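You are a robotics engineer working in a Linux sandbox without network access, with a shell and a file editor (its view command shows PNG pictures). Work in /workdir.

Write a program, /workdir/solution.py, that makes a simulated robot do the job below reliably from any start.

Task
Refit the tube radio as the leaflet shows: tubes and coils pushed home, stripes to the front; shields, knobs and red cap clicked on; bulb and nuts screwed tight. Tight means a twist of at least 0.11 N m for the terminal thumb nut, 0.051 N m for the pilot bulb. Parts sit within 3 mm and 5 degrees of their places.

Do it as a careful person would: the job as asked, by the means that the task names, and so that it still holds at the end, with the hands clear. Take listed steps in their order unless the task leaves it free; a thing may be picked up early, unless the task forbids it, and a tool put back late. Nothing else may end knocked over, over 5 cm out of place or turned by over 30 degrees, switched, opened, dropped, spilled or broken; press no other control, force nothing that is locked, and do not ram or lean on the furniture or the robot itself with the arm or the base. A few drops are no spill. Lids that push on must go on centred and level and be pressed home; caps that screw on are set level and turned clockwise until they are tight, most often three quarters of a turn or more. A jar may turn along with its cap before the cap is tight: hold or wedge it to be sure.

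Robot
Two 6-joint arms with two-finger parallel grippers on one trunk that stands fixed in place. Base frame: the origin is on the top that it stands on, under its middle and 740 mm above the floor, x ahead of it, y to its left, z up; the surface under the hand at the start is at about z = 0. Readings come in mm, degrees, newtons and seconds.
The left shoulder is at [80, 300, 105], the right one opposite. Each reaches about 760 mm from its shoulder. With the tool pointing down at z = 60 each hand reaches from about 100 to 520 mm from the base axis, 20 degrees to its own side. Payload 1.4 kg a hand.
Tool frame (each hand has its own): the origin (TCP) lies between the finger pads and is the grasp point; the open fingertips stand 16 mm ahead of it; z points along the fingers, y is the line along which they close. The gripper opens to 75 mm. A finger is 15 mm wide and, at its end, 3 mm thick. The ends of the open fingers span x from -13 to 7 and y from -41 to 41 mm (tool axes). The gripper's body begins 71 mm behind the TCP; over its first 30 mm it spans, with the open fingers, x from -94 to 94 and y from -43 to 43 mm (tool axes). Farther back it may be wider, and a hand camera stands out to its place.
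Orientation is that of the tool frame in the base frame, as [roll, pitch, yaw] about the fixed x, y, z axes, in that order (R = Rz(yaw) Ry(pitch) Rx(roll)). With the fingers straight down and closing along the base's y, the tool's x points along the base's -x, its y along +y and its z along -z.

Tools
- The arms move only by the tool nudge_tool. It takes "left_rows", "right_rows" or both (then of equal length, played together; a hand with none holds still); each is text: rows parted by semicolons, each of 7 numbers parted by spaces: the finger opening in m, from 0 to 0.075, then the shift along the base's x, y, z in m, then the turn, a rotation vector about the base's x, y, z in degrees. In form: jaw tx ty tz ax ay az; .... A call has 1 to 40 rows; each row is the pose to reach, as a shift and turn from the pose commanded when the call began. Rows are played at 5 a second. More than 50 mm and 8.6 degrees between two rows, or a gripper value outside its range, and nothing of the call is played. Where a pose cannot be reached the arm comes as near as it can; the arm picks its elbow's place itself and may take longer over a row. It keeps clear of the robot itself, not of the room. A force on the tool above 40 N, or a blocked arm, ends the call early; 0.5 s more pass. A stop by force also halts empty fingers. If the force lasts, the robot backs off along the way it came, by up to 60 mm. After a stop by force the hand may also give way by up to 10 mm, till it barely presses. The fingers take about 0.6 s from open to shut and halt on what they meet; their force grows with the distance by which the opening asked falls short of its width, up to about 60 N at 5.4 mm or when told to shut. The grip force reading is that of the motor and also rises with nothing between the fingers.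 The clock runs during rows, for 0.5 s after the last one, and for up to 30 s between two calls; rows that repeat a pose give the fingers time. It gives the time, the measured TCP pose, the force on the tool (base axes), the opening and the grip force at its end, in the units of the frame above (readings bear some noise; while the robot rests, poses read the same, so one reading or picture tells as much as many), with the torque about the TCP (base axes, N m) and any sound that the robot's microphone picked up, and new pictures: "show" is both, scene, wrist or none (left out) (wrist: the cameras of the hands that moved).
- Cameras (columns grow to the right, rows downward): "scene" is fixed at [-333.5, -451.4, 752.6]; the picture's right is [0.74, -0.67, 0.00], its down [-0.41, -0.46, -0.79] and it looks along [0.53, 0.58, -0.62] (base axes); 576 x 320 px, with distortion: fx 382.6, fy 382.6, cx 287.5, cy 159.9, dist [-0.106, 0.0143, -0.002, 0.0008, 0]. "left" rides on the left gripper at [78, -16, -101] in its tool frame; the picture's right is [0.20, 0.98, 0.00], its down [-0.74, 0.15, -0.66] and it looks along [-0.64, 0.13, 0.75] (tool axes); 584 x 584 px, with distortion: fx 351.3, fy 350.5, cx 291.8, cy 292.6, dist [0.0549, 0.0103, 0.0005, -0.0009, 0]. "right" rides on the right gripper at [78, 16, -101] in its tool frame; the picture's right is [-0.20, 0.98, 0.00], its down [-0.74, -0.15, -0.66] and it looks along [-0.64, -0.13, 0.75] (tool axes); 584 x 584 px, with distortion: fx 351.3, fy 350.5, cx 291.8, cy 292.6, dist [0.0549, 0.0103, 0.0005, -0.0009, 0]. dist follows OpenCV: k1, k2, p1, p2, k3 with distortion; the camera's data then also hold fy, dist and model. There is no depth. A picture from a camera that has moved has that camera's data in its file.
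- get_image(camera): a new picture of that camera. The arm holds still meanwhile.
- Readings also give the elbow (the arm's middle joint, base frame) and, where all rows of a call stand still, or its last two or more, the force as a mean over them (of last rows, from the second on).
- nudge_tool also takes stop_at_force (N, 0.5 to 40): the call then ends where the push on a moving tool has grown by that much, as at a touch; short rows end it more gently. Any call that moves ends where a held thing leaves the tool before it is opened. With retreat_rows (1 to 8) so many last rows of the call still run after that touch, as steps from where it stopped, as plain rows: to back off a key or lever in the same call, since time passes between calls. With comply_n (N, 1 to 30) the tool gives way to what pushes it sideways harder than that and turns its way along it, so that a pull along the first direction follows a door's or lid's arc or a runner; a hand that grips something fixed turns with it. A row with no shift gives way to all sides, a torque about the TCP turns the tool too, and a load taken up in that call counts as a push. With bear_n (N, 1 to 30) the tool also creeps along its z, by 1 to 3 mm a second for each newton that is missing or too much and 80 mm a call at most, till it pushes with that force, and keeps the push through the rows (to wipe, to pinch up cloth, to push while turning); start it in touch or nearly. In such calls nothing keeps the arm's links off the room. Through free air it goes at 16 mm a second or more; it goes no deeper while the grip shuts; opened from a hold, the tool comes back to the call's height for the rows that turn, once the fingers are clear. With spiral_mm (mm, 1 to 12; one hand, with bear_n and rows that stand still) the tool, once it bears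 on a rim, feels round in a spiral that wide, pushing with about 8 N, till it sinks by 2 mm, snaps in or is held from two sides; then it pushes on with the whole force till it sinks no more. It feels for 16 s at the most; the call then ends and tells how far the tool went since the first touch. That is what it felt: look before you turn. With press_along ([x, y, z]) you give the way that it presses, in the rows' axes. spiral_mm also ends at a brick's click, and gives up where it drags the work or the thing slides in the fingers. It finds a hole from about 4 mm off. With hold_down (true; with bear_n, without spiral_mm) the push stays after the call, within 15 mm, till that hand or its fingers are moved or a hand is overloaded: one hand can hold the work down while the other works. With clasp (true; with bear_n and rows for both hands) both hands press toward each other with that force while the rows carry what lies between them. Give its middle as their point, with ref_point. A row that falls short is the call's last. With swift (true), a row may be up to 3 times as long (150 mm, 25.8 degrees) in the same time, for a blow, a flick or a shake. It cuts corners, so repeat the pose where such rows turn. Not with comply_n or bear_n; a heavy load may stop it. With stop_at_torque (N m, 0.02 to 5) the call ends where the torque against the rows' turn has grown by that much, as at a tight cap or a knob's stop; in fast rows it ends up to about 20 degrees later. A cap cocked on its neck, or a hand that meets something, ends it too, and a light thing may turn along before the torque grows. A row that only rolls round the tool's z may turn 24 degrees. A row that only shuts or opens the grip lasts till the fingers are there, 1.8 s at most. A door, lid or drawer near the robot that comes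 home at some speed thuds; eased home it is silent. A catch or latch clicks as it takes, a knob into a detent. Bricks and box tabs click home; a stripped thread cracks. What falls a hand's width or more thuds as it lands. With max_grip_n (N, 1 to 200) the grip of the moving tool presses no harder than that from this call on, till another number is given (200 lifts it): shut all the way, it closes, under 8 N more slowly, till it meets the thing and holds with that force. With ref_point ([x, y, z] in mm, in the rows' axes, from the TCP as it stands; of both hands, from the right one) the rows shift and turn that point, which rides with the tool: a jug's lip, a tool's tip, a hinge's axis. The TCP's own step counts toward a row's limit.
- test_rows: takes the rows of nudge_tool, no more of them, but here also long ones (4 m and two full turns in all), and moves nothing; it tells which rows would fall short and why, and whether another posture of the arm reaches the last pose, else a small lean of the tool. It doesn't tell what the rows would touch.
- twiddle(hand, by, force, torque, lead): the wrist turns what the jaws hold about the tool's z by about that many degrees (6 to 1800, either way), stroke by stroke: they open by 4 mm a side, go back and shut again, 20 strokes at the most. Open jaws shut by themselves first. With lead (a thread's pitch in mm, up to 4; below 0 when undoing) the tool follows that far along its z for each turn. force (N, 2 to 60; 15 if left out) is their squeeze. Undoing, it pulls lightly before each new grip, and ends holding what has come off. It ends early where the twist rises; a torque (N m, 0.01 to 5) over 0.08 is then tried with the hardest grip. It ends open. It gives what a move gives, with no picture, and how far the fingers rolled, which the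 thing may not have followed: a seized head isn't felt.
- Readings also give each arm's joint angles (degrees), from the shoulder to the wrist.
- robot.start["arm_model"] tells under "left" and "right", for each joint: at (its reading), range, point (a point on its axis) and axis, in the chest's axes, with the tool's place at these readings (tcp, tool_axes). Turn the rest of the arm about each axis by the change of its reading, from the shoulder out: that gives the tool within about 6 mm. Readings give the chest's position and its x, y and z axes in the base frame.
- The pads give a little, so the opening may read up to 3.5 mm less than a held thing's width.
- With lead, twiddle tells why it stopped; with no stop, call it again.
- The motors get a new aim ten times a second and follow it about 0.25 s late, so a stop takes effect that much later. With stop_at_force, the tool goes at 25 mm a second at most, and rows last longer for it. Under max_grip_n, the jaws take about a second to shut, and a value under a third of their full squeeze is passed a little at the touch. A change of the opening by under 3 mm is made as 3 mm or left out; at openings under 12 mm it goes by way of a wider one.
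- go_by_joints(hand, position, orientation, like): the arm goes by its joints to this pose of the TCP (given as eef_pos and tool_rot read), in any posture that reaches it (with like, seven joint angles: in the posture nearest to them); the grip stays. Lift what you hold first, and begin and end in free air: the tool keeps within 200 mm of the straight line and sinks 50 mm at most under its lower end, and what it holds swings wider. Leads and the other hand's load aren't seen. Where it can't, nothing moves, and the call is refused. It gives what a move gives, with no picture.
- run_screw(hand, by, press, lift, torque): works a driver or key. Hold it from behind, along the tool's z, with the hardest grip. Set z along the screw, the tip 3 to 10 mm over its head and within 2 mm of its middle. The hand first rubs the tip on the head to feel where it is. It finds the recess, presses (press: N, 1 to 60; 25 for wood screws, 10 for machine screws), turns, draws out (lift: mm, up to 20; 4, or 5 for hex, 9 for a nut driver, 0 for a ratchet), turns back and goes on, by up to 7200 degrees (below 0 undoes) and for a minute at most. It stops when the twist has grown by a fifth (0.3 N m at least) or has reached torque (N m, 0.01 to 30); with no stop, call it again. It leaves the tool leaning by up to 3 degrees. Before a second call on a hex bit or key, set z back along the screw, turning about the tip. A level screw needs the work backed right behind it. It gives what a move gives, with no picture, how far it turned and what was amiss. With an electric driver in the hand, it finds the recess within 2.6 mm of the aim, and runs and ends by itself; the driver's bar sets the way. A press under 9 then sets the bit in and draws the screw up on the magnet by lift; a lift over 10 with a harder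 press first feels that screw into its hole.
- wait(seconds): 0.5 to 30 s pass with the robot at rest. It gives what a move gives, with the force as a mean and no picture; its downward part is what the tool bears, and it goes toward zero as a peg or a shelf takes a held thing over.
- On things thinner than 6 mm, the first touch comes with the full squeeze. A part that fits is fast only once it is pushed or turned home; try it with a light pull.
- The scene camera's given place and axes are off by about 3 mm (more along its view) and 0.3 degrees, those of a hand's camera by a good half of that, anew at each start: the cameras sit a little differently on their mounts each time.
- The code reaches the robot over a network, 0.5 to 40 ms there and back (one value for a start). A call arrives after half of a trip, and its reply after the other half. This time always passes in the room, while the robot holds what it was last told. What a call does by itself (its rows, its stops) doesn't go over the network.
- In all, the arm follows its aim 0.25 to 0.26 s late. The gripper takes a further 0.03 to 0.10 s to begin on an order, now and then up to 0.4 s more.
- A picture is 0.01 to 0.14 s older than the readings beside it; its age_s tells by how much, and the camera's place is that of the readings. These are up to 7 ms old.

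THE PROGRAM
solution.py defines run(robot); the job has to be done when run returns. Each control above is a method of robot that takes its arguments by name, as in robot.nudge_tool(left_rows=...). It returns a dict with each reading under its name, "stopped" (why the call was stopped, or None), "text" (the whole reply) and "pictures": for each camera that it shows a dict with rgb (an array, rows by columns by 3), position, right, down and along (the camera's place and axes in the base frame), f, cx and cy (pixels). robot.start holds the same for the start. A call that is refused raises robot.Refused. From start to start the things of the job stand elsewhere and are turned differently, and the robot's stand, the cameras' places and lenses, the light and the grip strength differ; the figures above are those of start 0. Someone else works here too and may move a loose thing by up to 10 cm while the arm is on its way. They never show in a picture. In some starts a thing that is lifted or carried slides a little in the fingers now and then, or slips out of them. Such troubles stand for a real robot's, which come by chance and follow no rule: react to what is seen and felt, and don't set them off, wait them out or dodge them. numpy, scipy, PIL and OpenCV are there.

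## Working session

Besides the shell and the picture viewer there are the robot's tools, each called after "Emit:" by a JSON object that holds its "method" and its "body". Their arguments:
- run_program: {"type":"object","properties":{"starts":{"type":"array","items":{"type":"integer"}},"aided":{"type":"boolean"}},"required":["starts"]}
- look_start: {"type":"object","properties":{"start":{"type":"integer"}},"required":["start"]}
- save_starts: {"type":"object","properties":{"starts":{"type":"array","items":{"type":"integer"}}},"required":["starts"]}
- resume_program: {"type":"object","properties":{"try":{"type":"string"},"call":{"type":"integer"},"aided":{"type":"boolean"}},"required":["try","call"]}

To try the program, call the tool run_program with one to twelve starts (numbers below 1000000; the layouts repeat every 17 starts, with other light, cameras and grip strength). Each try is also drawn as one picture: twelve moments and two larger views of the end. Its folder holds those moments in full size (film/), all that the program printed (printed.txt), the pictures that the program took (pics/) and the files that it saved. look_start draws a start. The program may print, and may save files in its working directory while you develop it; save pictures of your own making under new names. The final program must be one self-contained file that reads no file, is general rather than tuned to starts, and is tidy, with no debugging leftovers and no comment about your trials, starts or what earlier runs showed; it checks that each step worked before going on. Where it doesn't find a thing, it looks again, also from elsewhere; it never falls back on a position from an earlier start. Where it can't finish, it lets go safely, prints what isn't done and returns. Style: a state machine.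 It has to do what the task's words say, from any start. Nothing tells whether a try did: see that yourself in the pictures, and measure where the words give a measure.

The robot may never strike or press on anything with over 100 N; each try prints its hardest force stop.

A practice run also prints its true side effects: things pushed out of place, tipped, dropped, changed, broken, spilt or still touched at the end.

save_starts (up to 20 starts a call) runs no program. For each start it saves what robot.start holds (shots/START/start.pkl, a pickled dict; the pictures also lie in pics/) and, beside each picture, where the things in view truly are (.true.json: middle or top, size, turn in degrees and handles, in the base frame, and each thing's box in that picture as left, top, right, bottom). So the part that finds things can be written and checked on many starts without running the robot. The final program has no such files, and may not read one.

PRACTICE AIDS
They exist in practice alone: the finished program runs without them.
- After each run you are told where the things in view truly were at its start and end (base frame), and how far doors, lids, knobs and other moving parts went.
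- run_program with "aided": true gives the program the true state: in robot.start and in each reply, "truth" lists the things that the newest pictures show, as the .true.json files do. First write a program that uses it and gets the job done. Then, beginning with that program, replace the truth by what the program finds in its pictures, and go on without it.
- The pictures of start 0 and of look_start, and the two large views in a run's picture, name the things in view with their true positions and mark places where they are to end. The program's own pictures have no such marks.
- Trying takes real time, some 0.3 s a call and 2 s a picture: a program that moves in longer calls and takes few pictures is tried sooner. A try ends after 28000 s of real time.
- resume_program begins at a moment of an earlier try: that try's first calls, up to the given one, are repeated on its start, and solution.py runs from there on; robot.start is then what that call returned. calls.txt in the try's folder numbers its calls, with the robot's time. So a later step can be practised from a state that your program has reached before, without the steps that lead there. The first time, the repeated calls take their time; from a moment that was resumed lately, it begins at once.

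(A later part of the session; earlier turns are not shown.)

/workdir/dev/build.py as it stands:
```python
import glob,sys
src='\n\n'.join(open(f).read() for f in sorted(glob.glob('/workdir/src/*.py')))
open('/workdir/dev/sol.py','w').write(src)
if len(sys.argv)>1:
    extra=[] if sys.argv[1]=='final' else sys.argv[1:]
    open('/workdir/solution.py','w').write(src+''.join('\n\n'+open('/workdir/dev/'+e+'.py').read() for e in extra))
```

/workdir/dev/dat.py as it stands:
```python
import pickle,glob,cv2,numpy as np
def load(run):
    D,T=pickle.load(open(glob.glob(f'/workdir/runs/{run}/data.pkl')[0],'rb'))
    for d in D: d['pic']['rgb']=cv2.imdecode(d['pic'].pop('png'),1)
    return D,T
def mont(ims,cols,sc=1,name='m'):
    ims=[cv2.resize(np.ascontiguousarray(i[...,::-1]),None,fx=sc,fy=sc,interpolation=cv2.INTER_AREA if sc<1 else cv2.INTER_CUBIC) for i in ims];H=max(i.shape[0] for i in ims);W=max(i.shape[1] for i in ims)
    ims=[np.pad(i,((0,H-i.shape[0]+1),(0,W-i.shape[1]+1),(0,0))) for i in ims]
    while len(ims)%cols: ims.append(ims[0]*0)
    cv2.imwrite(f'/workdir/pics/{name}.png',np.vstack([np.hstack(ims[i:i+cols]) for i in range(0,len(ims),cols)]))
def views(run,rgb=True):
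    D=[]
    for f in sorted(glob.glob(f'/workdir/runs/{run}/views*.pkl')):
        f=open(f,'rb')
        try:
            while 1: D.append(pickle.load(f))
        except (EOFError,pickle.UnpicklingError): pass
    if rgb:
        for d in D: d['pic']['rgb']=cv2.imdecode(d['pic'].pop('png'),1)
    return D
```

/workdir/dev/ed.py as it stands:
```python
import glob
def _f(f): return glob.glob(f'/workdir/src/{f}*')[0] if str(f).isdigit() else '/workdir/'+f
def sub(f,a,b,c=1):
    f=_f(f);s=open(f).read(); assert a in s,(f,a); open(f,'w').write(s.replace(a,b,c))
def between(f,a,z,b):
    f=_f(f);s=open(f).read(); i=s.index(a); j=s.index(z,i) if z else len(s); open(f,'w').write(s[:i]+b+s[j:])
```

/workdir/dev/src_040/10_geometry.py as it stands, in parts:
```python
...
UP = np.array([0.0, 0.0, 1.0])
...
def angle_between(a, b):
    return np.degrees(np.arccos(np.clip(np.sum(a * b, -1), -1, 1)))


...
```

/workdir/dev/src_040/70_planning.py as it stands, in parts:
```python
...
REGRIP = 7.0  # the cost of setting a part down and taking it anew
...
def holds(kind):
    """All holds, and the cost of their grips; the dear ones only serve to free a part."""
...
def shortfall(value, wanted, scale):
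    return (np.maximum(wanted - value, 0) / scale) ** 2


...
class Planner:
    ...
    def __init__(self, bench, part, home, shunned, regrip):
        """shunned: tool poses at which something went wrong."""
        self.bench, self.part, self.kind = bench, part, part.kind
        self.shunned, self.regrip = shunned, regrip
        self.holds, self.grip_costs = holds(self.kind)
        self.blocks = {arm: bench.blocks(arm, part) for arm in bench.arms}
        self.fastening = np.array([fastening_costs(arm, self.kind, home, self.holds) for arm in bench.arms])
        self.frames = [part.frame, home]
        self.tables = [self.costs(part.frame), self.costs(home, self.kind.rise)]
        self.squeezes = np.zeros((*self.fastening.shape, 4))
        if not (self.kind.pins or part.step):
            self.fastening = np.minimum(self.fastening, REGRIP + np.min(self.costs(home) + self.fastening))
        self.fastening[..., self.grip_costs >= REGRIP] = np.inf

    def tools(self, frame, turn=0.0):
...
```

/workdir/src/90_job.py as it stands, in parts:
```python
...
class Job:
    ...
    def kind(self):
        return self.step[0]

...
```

```bash
cd /workdir/dev; export OMP_NUM_THREADS=1 OPENBLAS_NUM_THREADS=1; python - <<'E'
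from ed import *
sub(70,"""        self.fastening[..., self.grip_costs >= REGRIP] = np.inf
""","""        if self.kind.squat:  # held steeply, it shows too little of its face
            self.fastening += shortfall(45, angle_between(self.holds[..., :3, 2], -UP), 8)
        self.fastening[..., self.grip_costs >= REGRIP] = np.inf
""")
E
python build.py; time python up1.py thumb_nut small_knob large_knob | cut -c1-260
```

```text
thumb nut 2 (160, -130) l c19 p-135 mid3,12 w0 tool 45>33 low 1.8t>3.4t to 102 | r c11 p-54 mid-2,14 w0 tool 48>54 low 4.2t>27.9b to 0S
thumb nut 2 (230, 80) l c19 p-135 mid3,12 w0 tool 45>33 low 1.8t>3.4t to 102 | r c11 p-54 mid-2,14 w0 tool 48>54 low 4.2t>27.9b to 0S
thumb nut 2 (-10, -110) r c28 p-130 mid3,12 w0 tool 50>28 low 1.8t>3.7t to 102 | r c11 p-54 mid-2,14 w0 tool 48>54 low 4.2t>27.9b to 0S
thumb nut 2 (280, -500) r c21 p150 mid-2,12 w0 tool 30>48 low 1.7t>3.6t to 102 | l c12 p-54 mid-2,14 w0 tool 48>54 low 4.2t>27.9b to 0S
thumb nut 1 (160, -130) r c15 p110 mid2,9 w0 tool 20>20 low 3.7t>3.7t to 90 | l c8 p-42 mid-2,14 w0 tool 48>42 low 3.8t>49.4b to 0S
thumb nut 1 (230, 80) l c15 p110 mid2,9 w0 tool 20>20 low 3.7t>3.7t to 90 | r c8 p-42 mid-2,14 w0 tool 48>42 low 3.8t>49.4b to 0S
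thumb nut 1 (-10, -110) r c12 p-48 mid-2,14 w0 tool 43>48 low 0.9t>38.5b to 0S
thumb nut 1 (280, -500) r c15 p110 mid2,9 w0 tool 20>20 low 3.7t>3.7t to 90 | l c8 p-42 mid-2,14 w0 tool 48>42 low 3.8t>49.4b to 0S
small knob 2 (160, -130) l c23 p-135 mid1,10 w0 tool 45>33 low 1.8t>3.8t to 102 | r c15 p-54 mid-3,13 w0 tool 48>54 low 4.3t>28.3b to 0S
small knob 2 (230, 80) l c23 p-135 mid1,10 w0 tool 45>33 low 1.8t>3.8t to 102 | r c15 p-54 mid-3,13 w0 tool 48>54 low 4.3t>28.3b to 0S
small knob 2 (-10, -110) r c33 p-130 mid1,10 w0 tool 50>28 low 1.8t>4.1t to 102 | r c15 p-54 mid-3,13 w0 tool 48>54 low 4.3t>28.3b to 0S
small knob 2 (280, -500) r c27 p-130 mid1,10 w0 tool 50>28 low 1.8t>4.1t to 102 | r c15 p-54 mid-3,13 w0 tool 48>54 low 4.3t>28.3b to 0S
small knob 1 (160, -130) l c16 p110 mid2,8 w0 tool 14>14 low 4.5t>4.5t to 96 | r c9 p-48 mid-3,14 w0 tool 48>48 low 4.1t>38.9b to 0S
small knob 1 (230, 80) l c16 p110 mid2,8 w0 tool 14>14 low 4.5t>4.5t to 96 | r c9 p-48 mid-3,14 w0 tool 48>48 low 4.1t>38.9b to 0S
small knob 1 (-10, -110) r c15 p-48 mid-3,14 w0 tool 49>48 low 0.6t>38.9b to 0S
small knob 1 (280, -500) r c20 p130 mid1,8 w0 tool 34>34 low 3.3t>3.3t to 96 | l c12 p60 mid3,13 w0 tool 36>60 low 4.1t>36.1b to 0S
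large knob 2 (160, -130) l c20 p-140 mid1,10 w0 tool 40>38 low 1.9t>7.4b to 102 | r c12 p-48 mid-3,14 w0 tool 54>48 low 2.3b>38.9b to 0S
large knob 2 (230, 80) l c20 p-140 mid1,10 w0 tool 40>38 low 1.9t>7.4b to 102 | r c12 p-48 mid-3,14 w0 tool 54>48 low 2.3b>38.9b to 0S
large knob 2 (-10, -110) r c36 p150 mid-0,10 w0 tool 30>48 low 1.7t>9.8t to 102 | l c13 p60 mid3,13 w0 tool 42>60 low 0.7b>36.1b to 0S
large knob 2 (280, -500) r c21 p150 mid-0,10 w0 tool 30>48 low 1.7t>9.8t to 102 | l c13 p60 mid3,13 w0 tool 42>60 low 0.7b>36.1b to 0S
large knob 1 (160, -130) l c15 p110 mid2,8 w0 tool 14>14 low 10.4t>10.4t to 96 | r c8 p-42 mid-3,14 w0 tool 54>42 low 2.2b>49.7b to 0S
large knob 1 (230, 80) l c15 p110 mid2,8 w0 tool 14>14 low 10.4t>10.4t to 96 | r c8 p-42 mid-3,14 w0 tool 54>42 low 2.2b>49.7b to 0S
large knob 1 (-10, -110) r c21 p-48 mid-3,14 w0 tool 49>48 low 5.5t>38.9b to 0S
large knob 1 (280, -500) r c18 p130 mid1,8 w0 tool 34>34 low 9.3t>9.3t to 96 | l c11 p54 mid3,13 w0 tool 42>54 low 0.7b>51.2b to 0S
real	0m48.772s
user	0m48.150s
sys	0m0.603s
```

```bash
cd /workdir/dev; export OMP_NUM_THREADS=1 OPENBLAS_NUM_THREADS=1; python build.py final; cd ..; cp solution.py dev/final_041.py; cp -r src dev/src_041; wc solution.py; awk 'length>120' solution.py | wc -l; grep -nE "open\(|pickle|import |truth|np\.load|imwrite|os\." solution.py; python -m pyflakes solution.py 2>&1 | head; grep -niE "trial|start [0-9]|run [0-9]|debug|todo" solution.py; python -c "import solution; print('ok')"; rm -rf __pycache__; df -h /workdir | tail -1
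```

```text
  2360  14074 117876 solution.py
0
7:import itertools
8:import re
9:from collections import Counter
10:from contextlib import suppress
11:from dataclasses import dataclass
12:from enum import Enum
13:from functools import lru_cache
15:import cv2
16:import numpy as np
17:from scipy import ndimage
18:from scipy.sparse.csgraph import dijkstra
19:from scipy.spatial.transform import Rotation
1392:    def in_the_open(self, arm, joints):
1409:            joints, eyes = only((joints, eyes), self.in_the_open(arm, joints))
1468:        joints = joints[self.in_the_open(arm, joints)][:300]
python3.13: No module named pyflakes
ok
/dev/vda        252G   17G   65G  21% /
```

Emit:
{"method": "run_program", "body": {"starts": [165,166,167,168,169,170,171,172,173,174]}}

```text
start 165: the program ran to its end; ended at 2682 s after 3018 calls; force stops 0; side effects: none; picture: runs/041_start165/film.png
truly, at the start (base frame, mm): terminal thumb nut middle [488.0, 247.0, 7.0], turned -123.0 degrees; terminal thumb nut middle [558.0, 480.0, 7.0], turned 75.0 degrees; pilot bulb middle [365.0, -319.0, 8.0], turned -27.0 degrees; small knob middle [324.0, -171.0, 10.0], turned 23.0 degrees; red coil middle [411.0, -132.0, 41.0], turned -88.0 degrees; yellow coil middle [412.0, -192.0, 41.0], turned -88.0 degrees; blue coil middle [409.0, -72.0, 41.0], turned -88.0 degrees; slim tube middle [189.0, 587.0, 50.0], turned -61.0 degrees; slim tube middle [223.0, 526.0, 50.0], turned -61.0 degrees; tube shield middle [504.0, -165.0, 20.0], turned 2.0 degrees; tube shield middle [532.0, -56.0, 20.0], turned -43.0 degrees; power tube middle [232.0, 652.0, 62.0], turned -61.0 degrees; power tube middle [301.0, 530.0, 62.0], turned -61.0 degrees; rectifier tube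 middle [267.0, 591.0, 63.0], turned -61.0 degrees; radio chassis middle [325.0, 210.0, 53.0], turned -90.0 degrees; coil holder middle [411.0, -157.0, 10.0], turned -88.0 degrees
truly, at the end (base frame, mm): terminal thumb nut middle [257.0, 362.0, 63.0], turned -138.0 degrees; terminal thumb nut middle [257.0, 312.0, 63.0], turned 173.0 degrees; red bulb cap middle [257.0, 62.0, 70.0], turned 171.0 degrees; small knob middle [257.0, 122.0, 63.0], turned 171.0 degrees; large knob middle [257.0, 186.0, 63.0], turned 83.0 degrees; small knob middle [257.0, 252.0, 63.0], turned 13.0 degrees; red coil middle [323.0, 350.0, 71.0], turned -90.0 degrees; yellow coil middle [323.0, 210.0, 71.0], turned -89.0 degrees; blue coil middle [323.0, 70.0, 71.0], turned -89.0 degrees; slim tube middle [323.0, 140.0, 80.0], turned -90.0 degrees; tube shield middle [504.0, -165.0, 20.0], turned 2.0 degrees; tube shield middle [323.0, 280.0, 91.0], turned -133.0 degrees; power tube middle [232.0, 652.0, 62.0], turned -61.0 degrees; power tube middle [301.0, 530.0, 62.0], turned -61.0 degrees; rectifier tube middle [267.0, 591.0, 63.0], turned -61.0 degrees; tube holder middle [236.0, 574.0, 10.0], turned -61.0 degrees
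Looking from elsewhere, as there is no free way for the arm.
PICK: the thumb nut does not show under the hand.
The thumb nut is not where it was.
INSERT: stopped in row 6 (left hand): the held thing left the tool; the commanded pose is now the measured one.
The thumb nut is not where it was.
The tube shield is not where it was.
Looking from elsewhere, as there is no free way for the arm.
The tube shield is not where it was.
Looking from elsewhere, as the arm fell short of its goal.
The tube shield is not where it was.
The tube shield is not where it was.
The tube shield is not where it was.
The tube shield is not where it was.
PLAN: no hand gets at the tube shield.
PLAN: no hand gets at the tube shield.
PLAN: no hand gets at the tube shield.
PLAN: no hand gets at the tube shield.
PLAN: no hand gets at the tube shield.
PLAN: no hand gets at the tube shield.
PLAN: no hand gets at the tube shield.
PLAN: no hand gets at the tube shield.
PLAN: no hand gets at the tube shield.
Not done: tube shield, rectifier tube, power tube, power tube.

start 166: the program ran to its end; ended at 2184 s after 2604 calls; force stops 0; side effects: none; picture: runs/041_start166/film.png
truly, at the start (base frame, mm): terminal thumb nut middle [137.0, 182.0, 7.0], turned 81.0 degrees; terminal thumb nut middle [435.0, 192.0, 7.0], turned 45.0 degrees; red bulb cap middle [317.0, -318.0, 14.0], turned -21.0 degrees; small knob middle [474.0, -537.0, 10.0], turned -86.0 degrees; large knob middle [510.0, -406.0, 10.0], turned -66.0 degrees; small knob middle [503.0, -338.0, 10.0], turned -10.0 degrees; red coil middle [414.0, -350.0, 41.0], turned -90.0 degrees; yellow coil middle [415.0, -410.0, 41.0], turned -90.0 degrees; blue coil middle [415.0, -290.0, 41.0], turned -90.0 degrees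; slim tube middle [238.0, 303.0, 50.0], turned -94.0 degrees; tube shield middle [116.0, -123.0, 20.0], turned 104.0 degrees; tube shield middle [223.0, -294.0, 20.0], turned -30.0 degrees; power tube middle [311.0, 332.0, 62.0], turned -94.0 degrees; power tube middle [300.0, 193.0, 62.0], turned -94.0 degrees; rectifier tube middle [305.0, 262.0, 63.0], turned -94.0 degrees; coil holder middle [415.0, -375.0, 10.0], turned -90.0 degrees
truly, at the end (base frame, mm): red bulb cap middle [257.0, -188.0, 70.0], turned 151.0 degrees; small knob middle [257.0, 2.0, 63.0], turned -116.0 degrees; large knob middle [257.0, -64.0, 63.0], turned -66.0 degrees; small knob middle [257.0, -128.0, 63.0], turned -10.0 degrees; red coil middle [323.0, 100.0, 71.0], turned -90.0 degrees; yellow coil middle [323.0, -40.0, 71.0], turned -90.0 degrees; blue coil middle [323.0, -180.0, 71.0], turned -91.0 degrees; slim tube middle [323.0, 30.0, 80.0], turned -90.0 degrees; tube shield middle [323.0, -110.0, 91.0], turned 49.0 degrees; tube shield middle [323.0, 30.0, 91.0], turned -163.0 degrees; power tube middle [392.0, 15.0, 92.0], turned -90.0 degrees; power tube middle [391.0, 90.0, 92.0], turned -90.0 degrees; rectifier tube middle [391.0, -65.0, 94.0], turned -90.0 degrees; tube holder middle [270.0, 265.0, 10.0], turned -94.0 degrees; coil holder middle [415.0, -375.0, 10.0], turned -90.0 degrees
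PICK: the fingers missed the tube shield.
The radio is refitted.

start 167: the program ran to its end; ended at 2088 s after 2483 calls; force stops 1, the hardest at 40 N; side effects: none; picture: runs/041_start167/film.png
truly, at the start (base frame, mm): terminal thumb nut middle [102.0, 166.0, 7.0], turned 92.0 degrees; terminal thumb nut middle [249.0, 615.0, 7.0], turned 79.0 degrees; pilot bulb middle [124.0, -202.0, 8.0], turned -69.0 degrees; red bulb cap middle [232.0, -142.0, 14.0], turned 83.0 degrees; small knob middle [173.0, -165.0, 10.0], turned 8.0 degrees; large knob middle [471.0, -276.0, 10.0], turned 127.0 degrees; small knob middle [277.0, -201.0, 10.0], turned -76.0 degrees; red coil middle [365.0, -200.0, 41.0], turned -90.0 degrees; yellow coil middle [365.0, -260.0, 41.0], turned -90.0 degrees; blue coil middle [358.0, -88.0, 17.0], turned 85.0 degrees; slim tube middle [270.0, 386.0, 50.0], turned -81.0 degrees; tube shield middle [255.0, -309.0, 20.0], turned -168.0 degrees; tube shield middle [383.0, -390.0, 20.0], turned -95.0 degrees; power tube middle [345.0, 363.0, 62.0], turned -81.0 degrees; rectifier tube middle [334.0, 432.0, 63.0], turned -81.0 degrees; coil holder middle [365.0, -225.0, 10.0], turned -90.0 degrees
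truly, at the end (base frame, mm): terminal thumb nut middle [207.0, 212.0, 63.0], turned -179.0 degrees; terminal thumb nut middle [207.0, 262.0, 63.0], turned 113.0 degrees; red bulb cap middle [207.0, -38.0, 70.0], turned -56.0 degrees; small knob middle [207.0, 22.0, 63.0], turned 7.0 degrees; large knob middle [207.0, 86.0, 63.0], turned 137.0 degrees; small knob middle [207.0, 152.0, 63.0], turned 14.0 degrees; red coil middle [273.0, 250.0, 71.0], turned -89.0 degrees; yellow coil middle [273.0, 110.0, 71.0], turned -90.0 degrees; blue coil middle [273.0, -30.0, 71.0], turned -91.0 degrees; slim tube middle [273.0, 180.0, 80.0], turned -90.0 degrees; tube shield middle [273.0, 180.0, 91.0], turned -147.0 degrees; tube shield middle [273.0, 40.0, 91.0], turned -168.0 degrees; power tube middle [341.0, 240.0, 92.0], turned -90.0 degrees; power tube middle [341.0, 165.0, 92.0], turned -90.0 degrees; rectifier tube middle [342.0, 85.0, 94.0], turned -90.0 degrees; tube holder middle [299.0, 426.0, 10.0], turned -81.0 degrees
FASTEN: stopped in row 5 (left hand): the force on the tool passed its limit at 40 N (the readings are from after the stop); the commanded pose is now the measured one.
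The radio is refitted.

start 168: the program ran to its end; ended at 2437 s after 2887 calls; force stops 0; side effects: none; picture: runs/041_start168/film.png
truly, at the start (base frame, mm): terminal thumb nut middle [529.0, 705.0, 7.0], turned -143.0 degrees; terminal thumb nut middle [244.0, 552.0, 7.0], turned 165.0 degrees; pilot bulb middle [196.0, 47.0, 8.0], turned -169.0 degrees; small knob middle [276.0, -55.0, 10.0], turned -170.0 degrees; large knob middle [268.0, -130.0, 10.0], turned -152.0 degrees; small knob middle [129.0, 45.0, 10.0], turned -42.0 degrees; red coil middle [415.0, -100.0, 41.0], turned -90.0 degrees; yellow coil middle [409.0, -297.0, 17.0], turned 83.0 degrees; blue coil middle [415.0, -40.0, 41.0], turned -90.0 degrees; slim tube middle [379.0, 567.0, 50.0], turned -87.0 degrees; slim tube middle [383.0, 497.0, 50.0], turned -87.0 degrees; tube shield middle [115.0, -71.0, 20.0], turned 129.0 degrees; tube shield middle [271.0, -244.0, 20.0], turned 67.0 degrees; power tube middle [448.0, 605.0, 62.0], turned -87.0 degrees; power tube middle [454.0, 465.0, 62.0], turned -87.0 degrees; rectifier tube middle [451.0, 535.0, 63.0], turned -87.0 degrees
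truly, at the end (base frame, mm): terminal thumb nut middle [257.0, 362.0, 63.0], turned 33.0 degrees; terminal thumb nut middle [257.0, 312.0, 63.0], turned -146.0 degrees; red bulb cap middle [257.0, 62.0, 70.0], turned -53.0 degrees; small knob middle [257.0, 252.0, 63.0], turned -170.0 degrees; large knob middle [257.0, 186.0, 63.0], turned -12.0 degrees; small knob middle [257.0, 122.0, 63.0], turned 57.0 degrees; red coil middle [323.0, 350.0, 71.0], turned -91.0 degrees; yellow coil middle [323.0, 210.0, 71.0], turned -89.0 degrees; blue coil middle [323.0, 70.0, 71.0], turned -91.0 degrees; tube shield middle [323.0, 280.0, 91.0], turned -21.0 degrees; tube shield middle [323.0, 140.0, 91.0], turned -165.0 degrees; power tube middle [392.0, 340.0, 92.0], turned -90.0 degrees; power tube middle [391.0, 265.0, 92.0], turned -90.0 degrees; rectifier tube middle [392.0, 185.0, 94.0], turned -90.0 degrees; tube holder middle [416.0, 534.0, 10.0], turned -87.0 degrees; coil holder middle [415.0, -125.0, 10.0], turned -90.0 degrees
Looking from elsewhere, as there is no free way for the arm.
PICK: stopped in row 4 (left hand): the held thing left the tool; the commanded pose is now the measured one.
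The yellow coil is not where it was.
INSERT: the stripe of the yellow coil does not show.
INSERT: the stripe of the yellow coil does not show.
The radio is refitted.

start 169: the program ran to its end; ended at 2106 s after 2551 calls; force stops 0; side effects: none; picture: runs/041_start169/film.png
truly, at the start (base frame, mm): terminal thumb nut middle [491.0, 299.0, 7.0], turned -99.0 degrees; pilot bulb middle [514.0, -173.0, 8.0], turned 23.0 degrees; red bulb cap middle [481.0, 213.0, 14.0], turned 18.0 degrees; small knob middle [175.0, 74.0, 10.0], turned 83.0 degrees; large knob middle [189.0, -211.0, 10.0], turned 136.0 degrees; small knob middle [562.0, 31.0, 10.0], turned -45.0 degrees; red coil middle [381.0, -62.0, 41.0], turned -82.0 degrees; yellow coil middle [389.0, -121.0, 41.0], turned -82.0 degrees; blue coil middle [373.0, -2.0, 41.0], turned -82.0 degrees; slim tube middle [282.0, 640.0, 50.0], turned -83.0 degrees; slim tube middle [291.0, 570.0, 50.0], turned -83.0 degrees; tube shield middle [69.0, 120.0, 20.0], turned 158.0 degrees; tube shield middle [229.0, 15.0, 20.0], turned 172.0 degrees; power tube middle [348.0, 683.0, 62.0], turned -83.0 degrees; radio chassis middle [325.0, 260.0, 53.0], turned -90.0 degrees; leaflet middle [619.0, 280.0, 133.0], turned -90.0 degrees
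truly, at the end (base frame, mm): terminal thumb nut middle [257.0, 362.0, 63.0], turned -179.0 degrees; terminal thumb nut middle [257.0, 412.0, 63.0], turned -38.0 degrees; red bulb cap middle [257.0, 112.0, 70.0], turned 57.0 degrees; small knob middle [257.0, 172.0, 63.0], turned -138.0 degrees; large knob middle [257.0, 236.0, 63.0], turned 145.0 degrees; small knob middle [257.0, 302.0, 63.0], turned -45.0 degrees; red coil middle [323.0, 400.0, 71.0], turned -91.0 degrees; yellow coil middle [323.0, 260.0, 71.0], turned -90.0 degrees; blue coil middle [323.0, 120.0, 71.0], turned -90.0 degrees; tube shield middle [323.0, 190.0, 91.0], turned -173.0 degrees; tube shield middle [323.0, 330.0, 91.0], turned 172.0 degrees; power tube middle [392.0, 390.0, 92.0], turned -90.0 degrees; power tube middle [392.0, 315.0, 92.0], turned -90.0 degrees; rectifier tube middle [392.0, 235.0, 93.0], turned -90.0 degrees; tube holder middle [321.0, 609.0, 10.0], turned -83.0 degrees; radio chassis middle [325.0, 260.0, 53.0], turned -90.0 degrees
The radio is refitted.

start 170: the program ran to its end; ended at 2106 s after 2585 calls; force stops 1, the hardest at 40 N; side effects: none; picture: runs/041_start170/film.png
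truly, at the start (base frame, mm): terminal thumb nut middle [416.0, 471.0, 7.0], turned -54.0 degrees; pilot bulb middle [412.0, -244.0, 8.0], turned -96.0 degrees; red bulb cap middle [462.0, -179.0, 14.0], turned -116.0 degrees; small knob middle [72.0, -97.0, 10.0], turned -164.0 degrees; large knob middle [98.0, 82.0, 10.0], turned 169.0 degrees; small knob middle [261.0, -80.0, 10.0], turned 44.0 degrees; red coil middle [360.0, -46.0, 41.0], turned -102.0 degrees; yellow coil middle [347.0, -105.0, 41.0], turned -102.0 degrees; blue coil middle [373.0, 12.0, 41.0], turned -102.0 degrees; slim tube middle [357.0, 591.0, 50.0], turned -65.0 degrees; tube shield middle [472.0, -14.0, 20.0], turned 95.0 degrees; tube shield middle [159.0, -67.0, 20.0], turned -108.0 degrees; power tube middle [435.0, 589.0, 62.0], turned -65.0 degrees; rectifier tube middle [405.0, 653.0, 63.0], turned -65.0 degrees; radio chassis middle [325.0, 260.0, 53.0], turned -90.0 degrees; leaflet middle [619.0, 290.0, 133.0], turned -88.0 degrees
truly, at the end (base frame, mm): terminal thumb nut middle [257.0, 412.0, 63.0], turned 119.0 degrees; terminal thumb nut middle [257.0, 362.0, 63.0], turned -152.0 degrees; small knob middle [257.0, 172.0, 63.0], turned -164.0 degrees; large knob middle [257.0, 236.0, 63.0], turned -132.0 degrees; small knob middle [257.0, 302.0, 63.0], turned -176.0 degrees; red coil middle [323.0, 400.0, 71.0], turned -91.0 degrees; yellow coil middle [323.0, 260.0, 71.0], turned -91.0 degrees; tube shield middle [323.0, 330.0, 91.0], turned 110.0 degrees; tube shield middle [323.0, 190.0, 91.0], turned 160.0 degrees; power tube middle [392.0, 390.0, 92.0], turned -90.0 degrees; power tube middle [391.0, 315.0, 92.0], turned -90.0 degrees; rectifier tube middle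 [392.0, 235.0, 94.0], turned -90.0 degrees; tube holder middle [374.0, 638.0, 10.0], turned -65.0 degrees; radio chassis middle [325.0, 260.0, 53.0], turned -90.0 degrees; coil holder middle [355.0, -71.0, 10.0], turned -102.0 degrees; speaker middle [630.0, -300.0, 80.0], turned -102.0 degrees
FASTEN: stopped in row 4 (left hand): the force on the tool passed its limit at 40 N (the readings are from after the stop); the commanded pose is now the measured one.
The radio is refitted.

start 171: the program ran to its end; ended at 2505 s after 2932 calls; force stops 0; side effects: none; picture: runs/041_start171/film.png
truly, at the start (base frame, mm): terminal thumb nut middle [542.0, 453.0, 7.0], turned 67.0 degrees; terminal thumb nut middle [83.0, 487.0, 7.0], turned -76.0 degrees; pilot bulb middle [235.0, -122.0, 8.0], turned 73.0 degrees; red bulb cap middle [344.0, -388.0, 14.0], turned 7.0 degrees; small knob middle [131.0, -220.0, 10.0], turned 20.0 degrees; small knob middle [282.0, -182.0, 10.0], turned 164.0 degrees; red coil middle [359.0, -177.0, 41.0], turned -91.0 degrees; yellow coil middle [480.0, -286.0, 17.0], turned -89.0 degrees; blue coil middle [360.0, -117.0, 41.0], turned -91.0 degrees; slim tube middle [279.0, 474.0, 50.0], turned -97.0 degrees; slim tube middle [270.0, 405.0, 50.0], turned -97.0 degrees; tube shield middle [99.0, -10.0, 20.0], turned 110.0 degrees; tube shield middle [104.0, 129.0, 20.0], turned -37.0 degrees; power tube middle [352.0, 501.0, 62.0], turned -97.0 degrees; power tube middle [336.0, 362.0, 62.0], turned -97.0 degrees; rectifier tube middle [344.0, 431.0, 63.0], turned -97.0 degrees
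truly, at the end (base frame, mm): terminal thumb nut middle [207.0, 262.0, 63.0], turned -67.0 degrees; terminal thumb nut middle [207.0, 212.0, 63.0], turned -101.0 degrees; red bulb cap middle [207.0, -38.0, 70.0], turned 101.0 degrees; small knob middle [207.0, 22.0, 63.0], turned 171.0 degrees; large knob middle [207.0, 86.0, 63.0], turned -114.0 degrees; small knob middle [207.0, 152.0, 63.0], turned 94.0 degrees; red coil middle [273.0, 250.0, 71.0], turned -90.0 degrees; yellow coil middle [273.0, 110.0, 71.0], turned -90.0 degrees; blue coil middle [273.0, -30.0, 71.0], turned -91.0 degrees; slim tube middle [273.0, 180.0, 80.0], turned -90.0 degrees; tube shield middle [273.0, 180.0, 91.0], turned -136.0 degrees; tube shield middle [273.0, 40.0, 91.0], turned 130.0 degrees; power tube middle [341.0, 240.0, 92.0], turned -90.0 degrees; power tube middle [341.0, 165.0, 92.0], turned -90.0 degrees; rectifier tube middle [342.0, 85.0, 93.0], turned -90.0 degrees; tube holder middle [309.0, 435.0, 10.0], turned -97.0 degrees
INSERT: the pilot bulb does not go into its place.
The pilot bulb is not where it was.
The radio is refitted.

start 172: the program ran to its end; ended at 2333 s after 3019 calls; force stops 0; side effects: none; picture: runs/041_start172/film.png
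truly, at the start (base frame, mm): terminal thumb nut middle [477.0, 236.0, 7.0], turned 56.0 degrees; terminal thumb nut middle [389.0, 397.0, 7.0], turned 157.0 degrees; pilot bulb middle [238.0, -128.0, 8.0], turned 66.0 degrees; small knob middle [486.0, -13.0, 10.0], turned -76.0 degrees; large knob middle [165.0, 292.0, 10.0], turned 95.0 degrees; small knob middle [450.0, -372.0, 10.0], turned -17.0 degrees; red coil middle [415.0, -150.0, 41.0], turned -90.0 degrees; yellow coil middle [492.0, -253.0, 17.0], turned -90.0 degrees; blue coil middle [415.0, -90.0, 41.0], turned -90.0 degrees; slim tube middle [242.0, 449.0, 50.0], turned -79.0 degrees; tube shield middle [303.0, -204.0, 20.0], turned -55.0 degrees; tube shield middle [331.0, -97.0, 20.0], turned 133.0 degrees; power tube middle [317.0, 428.0, 62.0], turned -79.0 degrees; rectifier tube middle [304.0, 496.0, 63.0], turned -79.0 degrees; coil holder middle [415.0, -175.0, 10.0], turned -90.0 degrees; radio chassis middle [325.0, 160.0, 53.0], turned -90.0 degrees
truly, at the end (base frame, mm): terminal thumb nut middle [257.0, 312.0, 63.0], turned -23.0 degrees; terminal thumb nut middle [257.0, 262.0, 63.0], turned 137.0 degrees; red bulb cap middle [257.0, 12.0, 70.0], turned -109.0 degrees; small knob middle [257.0, 72.0, 63.0], turned -126.0 degrees; large knob middle [257.0, 136.0, 63.0], turned 115.0 degrees; small knob middle [257.0, 202.0, 63.0], turned 34.0 degrees; red coil middle [323.0, 300.0, 71.0], turned -91.0 degrees; yellow coil middle [323.0, 160.0, 71.0], turned -89.0 degrees; blue coil middle [323.0, 20.0, 71.0], turned -90.0 degrees; tube shield middle [323.0, 230.0, 92.0], turned -95.0 degrees; tube shield middle [323.0, 90.0, 91.0], turned -168.0 degrees; power tube middle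 [392.0, 290.0, 92.0], turned -90.0 degrees; power tube middle [391.0, 215.0, 92.0], turned -90.0 degrees; rectifier tube middle [392.0, 135.0, 93.0], turned -90.0 degrees; tube holder middle [269.0, 490.0, 10.0], turned -79.0 degrees; coil holder middle [415.0, -175.0, 10.0], turned -90.0 degrees
The large knob is not where it was.
The radio is refitted.

start 173: the program ran to its end; ended at 2189 s after 2477 calls; force stops 0; side effects: none; picture: runs/041_start173/film.png
truly, at the start (base frame, mm): terminal thumb nut middle [386.0, 469.0, 7.0], turned -74.0 degrees; terminal thumb nut middle [223.0, 423.0, 7.0], turned -162.0 degrees; red bulb cap middle [125.0, -34.0, 14.0], turned 8.0 degrees; small knob middle [257.0, -518.0, 10.0], turned 48.0 degrees; large knob middle [268.0, -431.0, 10.0], turned -162.0 degrees; small knob middle [272.0, -275.0, 10.0], turned 0.0 degrees; red coil middle [380.0, -327.0, 41.0], turned -93.0 degrees; yellow coil middle [376.0, -387.0, 41.0], turned -93.0 degrees; blue coil middle [383.0, -267.0, 41.0], turned -93.0 degrees; slim tube middle [390.0, 306.0, 50.0], turned -88.0 degrees; slim tube middle [393.0, 236.0, 50.0], turned -88.0 degrees; tube shield middle [529.0, -436.0, 20.0], turned -133.0 degrees; tube shield middle [162.0, -195.0, 20.0], turned 95.0 degrees; power tube middle [459.0, 344.0, 62.0], turned -88.0 degrees; power tube middle [465.0, 204.0, 62.0], turned -88.0 degrees; rectifier tube middle [462.0, 274.0, 63.0], turned -88.0 degrees
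truly, at the end (base frame, mm): terminal thumb nut middle [257.0, 112.0, 63.0], turned -29.0 degrees; terminal thumb nut middle [257.0, 62.0, 63.0], turned 152.0 degrees; red bulb cap middle [257.0, -188.0, 70.0], turned -126.0 degrees; small knob middle [257.0, -128.0, 63.0], turned 48.0 degrees; large knob middle [257.0, -64.0, 63.0], turned -162.0 degrees; small knob middle [257.0, 2.0, 63.0], turned 0.0 degrees; red coil middle [323.0, 100.0, 71.0], turned -90.0 degrees; yellow coil middle [323.0, -40.0, 71.0], turned -90.0 degrees; blue coil middle [323.0, -180.0, 71.0], turned -91.0 degrees; tube shield middle [323.0, 30.0, 91.0], turned 170.0 degrees; tube shield middle [323.0, -110.0, 91.0], turned -166.0 degrees; power tube middle [392.0, 90.0, 92.0], turned -90.0 degrees; power tube middle [392.0, 15.0, 92.0], turned -90.0 degrees; rectifier tube middle [391.0, -65.0, 93.0], turned -90.0 degrees; coil holder middle [378.0, -352.0, 10.0], turned -93.0 degrees; tube holder middle [427.0, 273.0, 10.0], turned -87.0 degrees
The red cap is not where it was.
The radio is refitted.

start 174: the program ran to its end; ended at 2347 s after 2760 calls; force stops 0; side effects: none; picture: runs/041_start174/film.png
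truly, at the start (base frame, mm): terminal thumb nut middle [31.0, 127.0, 7.0], turned 20.0 degrees; terminal thumb nut middle [476.0, 214.0, 7.0], turned -30.0 degrees; red bulb cap middle [421.0, -600.0, 14.0], turned -2.0 degrees; small knob middle [296.0, -460.0, 10.0], turned 44.0 degrees; large knob middle [476.0, -171.0, 10.0], turned 106.0 degrees; small knob middle [479.0, -533.0, 10.0], turned -151.0 degrees; red coil middle [378.0, -370.0, 41.0], turned -90.0 degrees; yellow coil middle [377.0, -430.0, 41.0], turned -90.0 degrees; blue coil middle [378.0, -310.0, 41.0], turned -90.0 degrees; slim tube middle [319.0, 341.0, 50.0], turned -120.0 degrees; tube shield middle [481.0, -282.0, 20.0], turned 96.0 degrees; tube shield middle [189.0, -363.0, 20.0], turned 41.0 degrees; power tube middle [397.0, 336.0, 62.0], turned -120.0 degrees; power tube middle [326.0, 215.0, 62.0], turned -120.0 degrees; rectifier tube middle [362.0, 276.0, 63.0], turned -120.0 degrees; tube holder middle [332.0, 294.0, 10.0], turned -120.0 degrees
truly, at the end (base frame, mm): terminal thumb nut middle [257.0, 62.0, 63.0], turned 125.0 degrees; red bulb cap middle [257.0, -188.0, 70.0], turned -150.0 degrees; small knob middle [257.0, 2.0, 63.0], turned 24.0 degrees; large knob middle [257.0, -64.0, 63.0], turned 166.0 degrees; small knob middle [257.0, -128.0, 63.0], turned 170.0 degrees; red coil middle [323.0, 100.0, 71.0], turned -90.0 degrees; yellow coil middle [323.0, -40.0, 71.0], turned -90.0 degrees; blue coil middle [323.0, -180.0, 71.0], turned -91.0 degrees; tube shield middle [323.0, -110.0, 91.0], turned 174.0 degrees; tube shield middle [323.0, 30.0, 91.0], turned -179.0 degrees; power tube middle [392.0, 90.0, 92.0], turned -90.0 degrees; power tube middle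 [392.0, 15.0, 92.0], turned -90.0 degrees; rectifier tube middle [391.0, -65.0, 93.0], turned -90.0 degrees; coil holder middle [377.0, -395.0, 10.0], turned -90.0 degrees; tube holder middle [332.0, 294.0, 10.0], turned -120.0 degrees
The radio is refitted.
```

View /workdir/runs/041_start165/film.png

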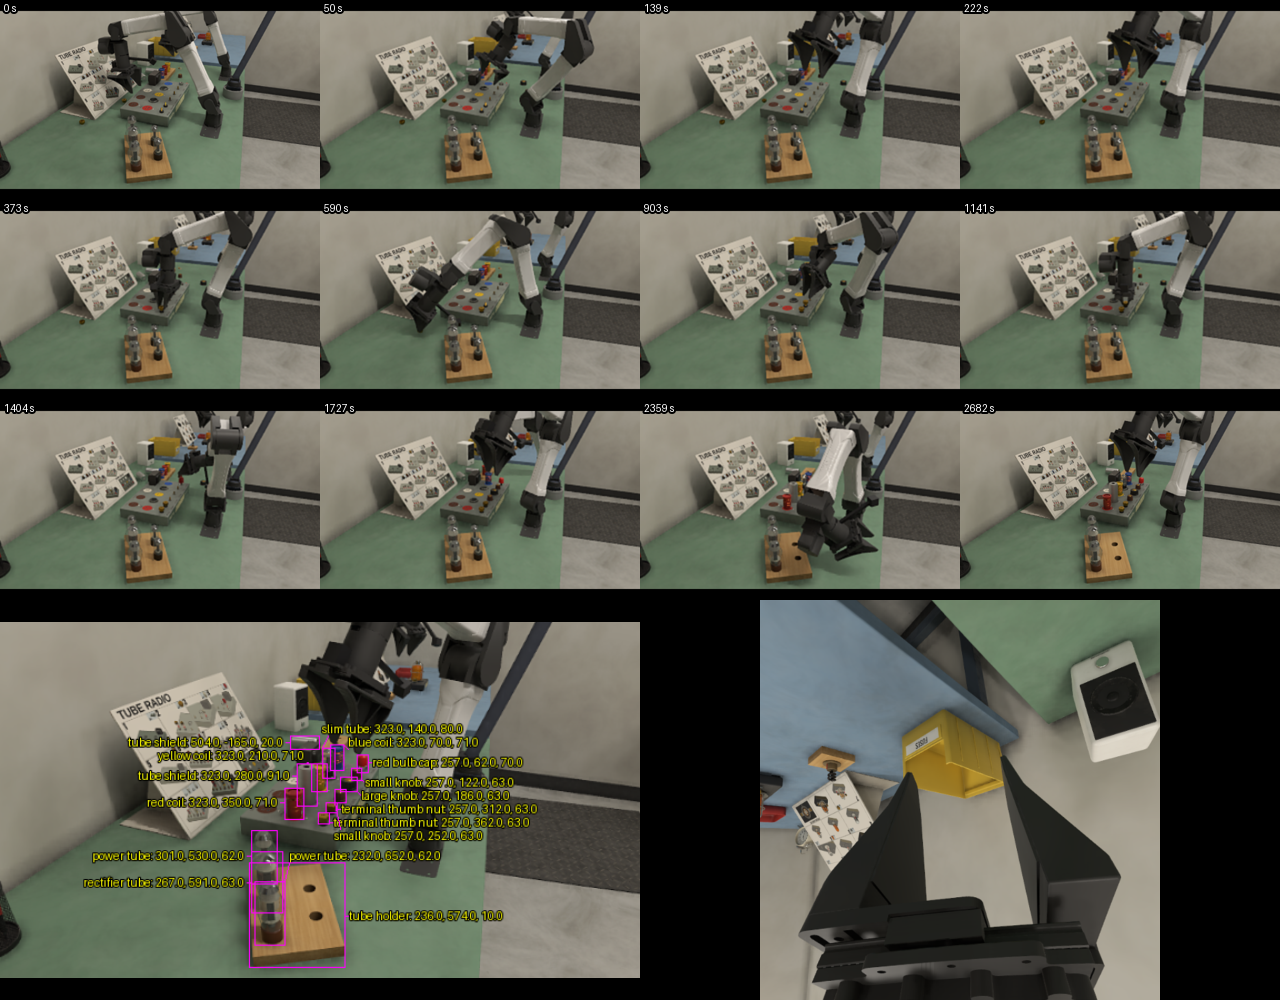

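```bash
cd /workdir/dev; cat pm.py; ls ../runs/041_start165/pics | grep png | wc -l; ls ../runs/041_start165/pics | tail -4; cat hv.py vw.py
```

```text
import sys,glob
from PIL import Image,ImageDraw
run=sys.argv[1];lo,hi=map(int,sys.argv[2:4])
fs=sorted(glob.glob(f'/workdir/runs/{run.replace("_","_start")}/pics/*.png'),key=lambda f:int(f.split('/')[-1].split('_')[0]))
fs=[f for f in fs if lo<=int(f.split('/')[-1].split('_')[0])<=hi]
S=int(sys.argv[4]) if len(sys.argv)>4 else 360
W=Image.new('RGB',(S*4,S*((len(fs)+3)//4)))
for i,f in enumerate(fs):
    im=Image.open(f).convert('RGB').resize((S,S));ImageDraw.Draw(im).text((5,S-15),f.split('/')[-1],fill='yellow');W.paste(im,(S*(i%4),S*(i//4)))
W.save('/workdir/pics/pm.png')
345
958_left.json
958_left.png
983_left.json
983_left.png
from t6 import *
def held(run):
    H=[];f=open(f'/workdir/runs/{run}/held.pkl','rb')
    try:
        while 1:H.append(pickle.load(f))
    except EOFError:pass
    return {h[0]:h for h in H}
if __name__=='__main__':
  ims=[]
  for a in sys.argv[1:]:
    r,ns=a.split(':');run=r.replace('_','_start');ns=[int(n) for n in ns.split(',')];H=held(run)
    for v in loadv(run,False,lambda i,d:i in ns):
        _,name,F=H[v.number]
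        for dr in (1,0)[:1+(v.number==ns[0])][::-1]:
            im=crop(v,K[name],F,300,draw=dr,zoom=1.15);cv2.putText(im,f'{r} {v.number}',(2,12),0,.45,(255,255,0));ims.append(im)
  mont(ims,5,name='hv')
from dat import *
import sys
ims=[]
for a in sys.argv[1:]:
    r,ns=a.split(':');D=views(r.replace('_','_start'),False)
    for n in ns.split(','):
        d=D[int(n)];im=np.ascontiguousarray(cv2.imdecode(d['pic']['png'],1));cv2.putText(im,f'{r} {n}',(4,20),0,.7,(255,255,0),2);ims.append(im);print(r,n,d['hand'],d['joints'].round(),d['tag'])
mont(ims,4 if len(ims)>3 else len(ims),.62 if len(ims)>3 else .8,name='vw')
```

```bash
cd /workdir/dev; export OMP_NUM_THREADS=1 OPENBLAS_NUM_THREADS=1; python build.py hook kk hook3; ls ../runs/041_start165/pics | grep png | sort -n | tail -90 | tr '\n' ' '
```

```text
2591_right.png 2599_left.png 2607_right.png 2612_right.png 2617_right.png 2622_right.png 2627_right.png 2632_right.png 2637_right.png 2642_right.png 2647_right.png 2655_left.png 2660_left.png 2665_left.png 2670_left.png 2675_left.png 2680_left.png 2685_left.png 2690_left.png 2695_left.png 2700_left.png 2705_left.png 2713_right.png 2718_right.png 2726_left.png 2732_left.png 2737_left.png 2742_left.png 2747_left.png 2754_left.png 2762_right.png 2770_left.png 2778_left.png 2783_left.png 2791_right.png 2799_left.png 2804_left.png 2809_left.png 2814_left.png 2819_left.png 2824_left.png 2829_left.png 2836_left.png 2843_left.png 2852_right.png 2860_left.png 2865_left.png 2870_left.png 2875_left.png 2880_left.png 2885_left.png 2890_left.png 2895_left.png 2900_left.png 2905_left.png 2910_left.png 2915_left.png 2920_left.png 2925_left.png 2933_right.png 2938_right.png 2943_right.png 2951_left.png 2956_left.png 2961_left.png 2966_left.png 2971_left.png 2976_left.png 2981_left.png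 2986_left.png 2991_left.png 2996_left.png 3001_left.png 3006_left.png 3012_left.png 3017_left.png 3022_left.png 3027_left.png 3032_left.png 3037_left.png 3042_left.png 3047_left.png 3052_left.png 3057_left.png 3062_left.png 3067_left.png 3072_left.png 3077_left.png 3082_left.png 3087_left.png 
```

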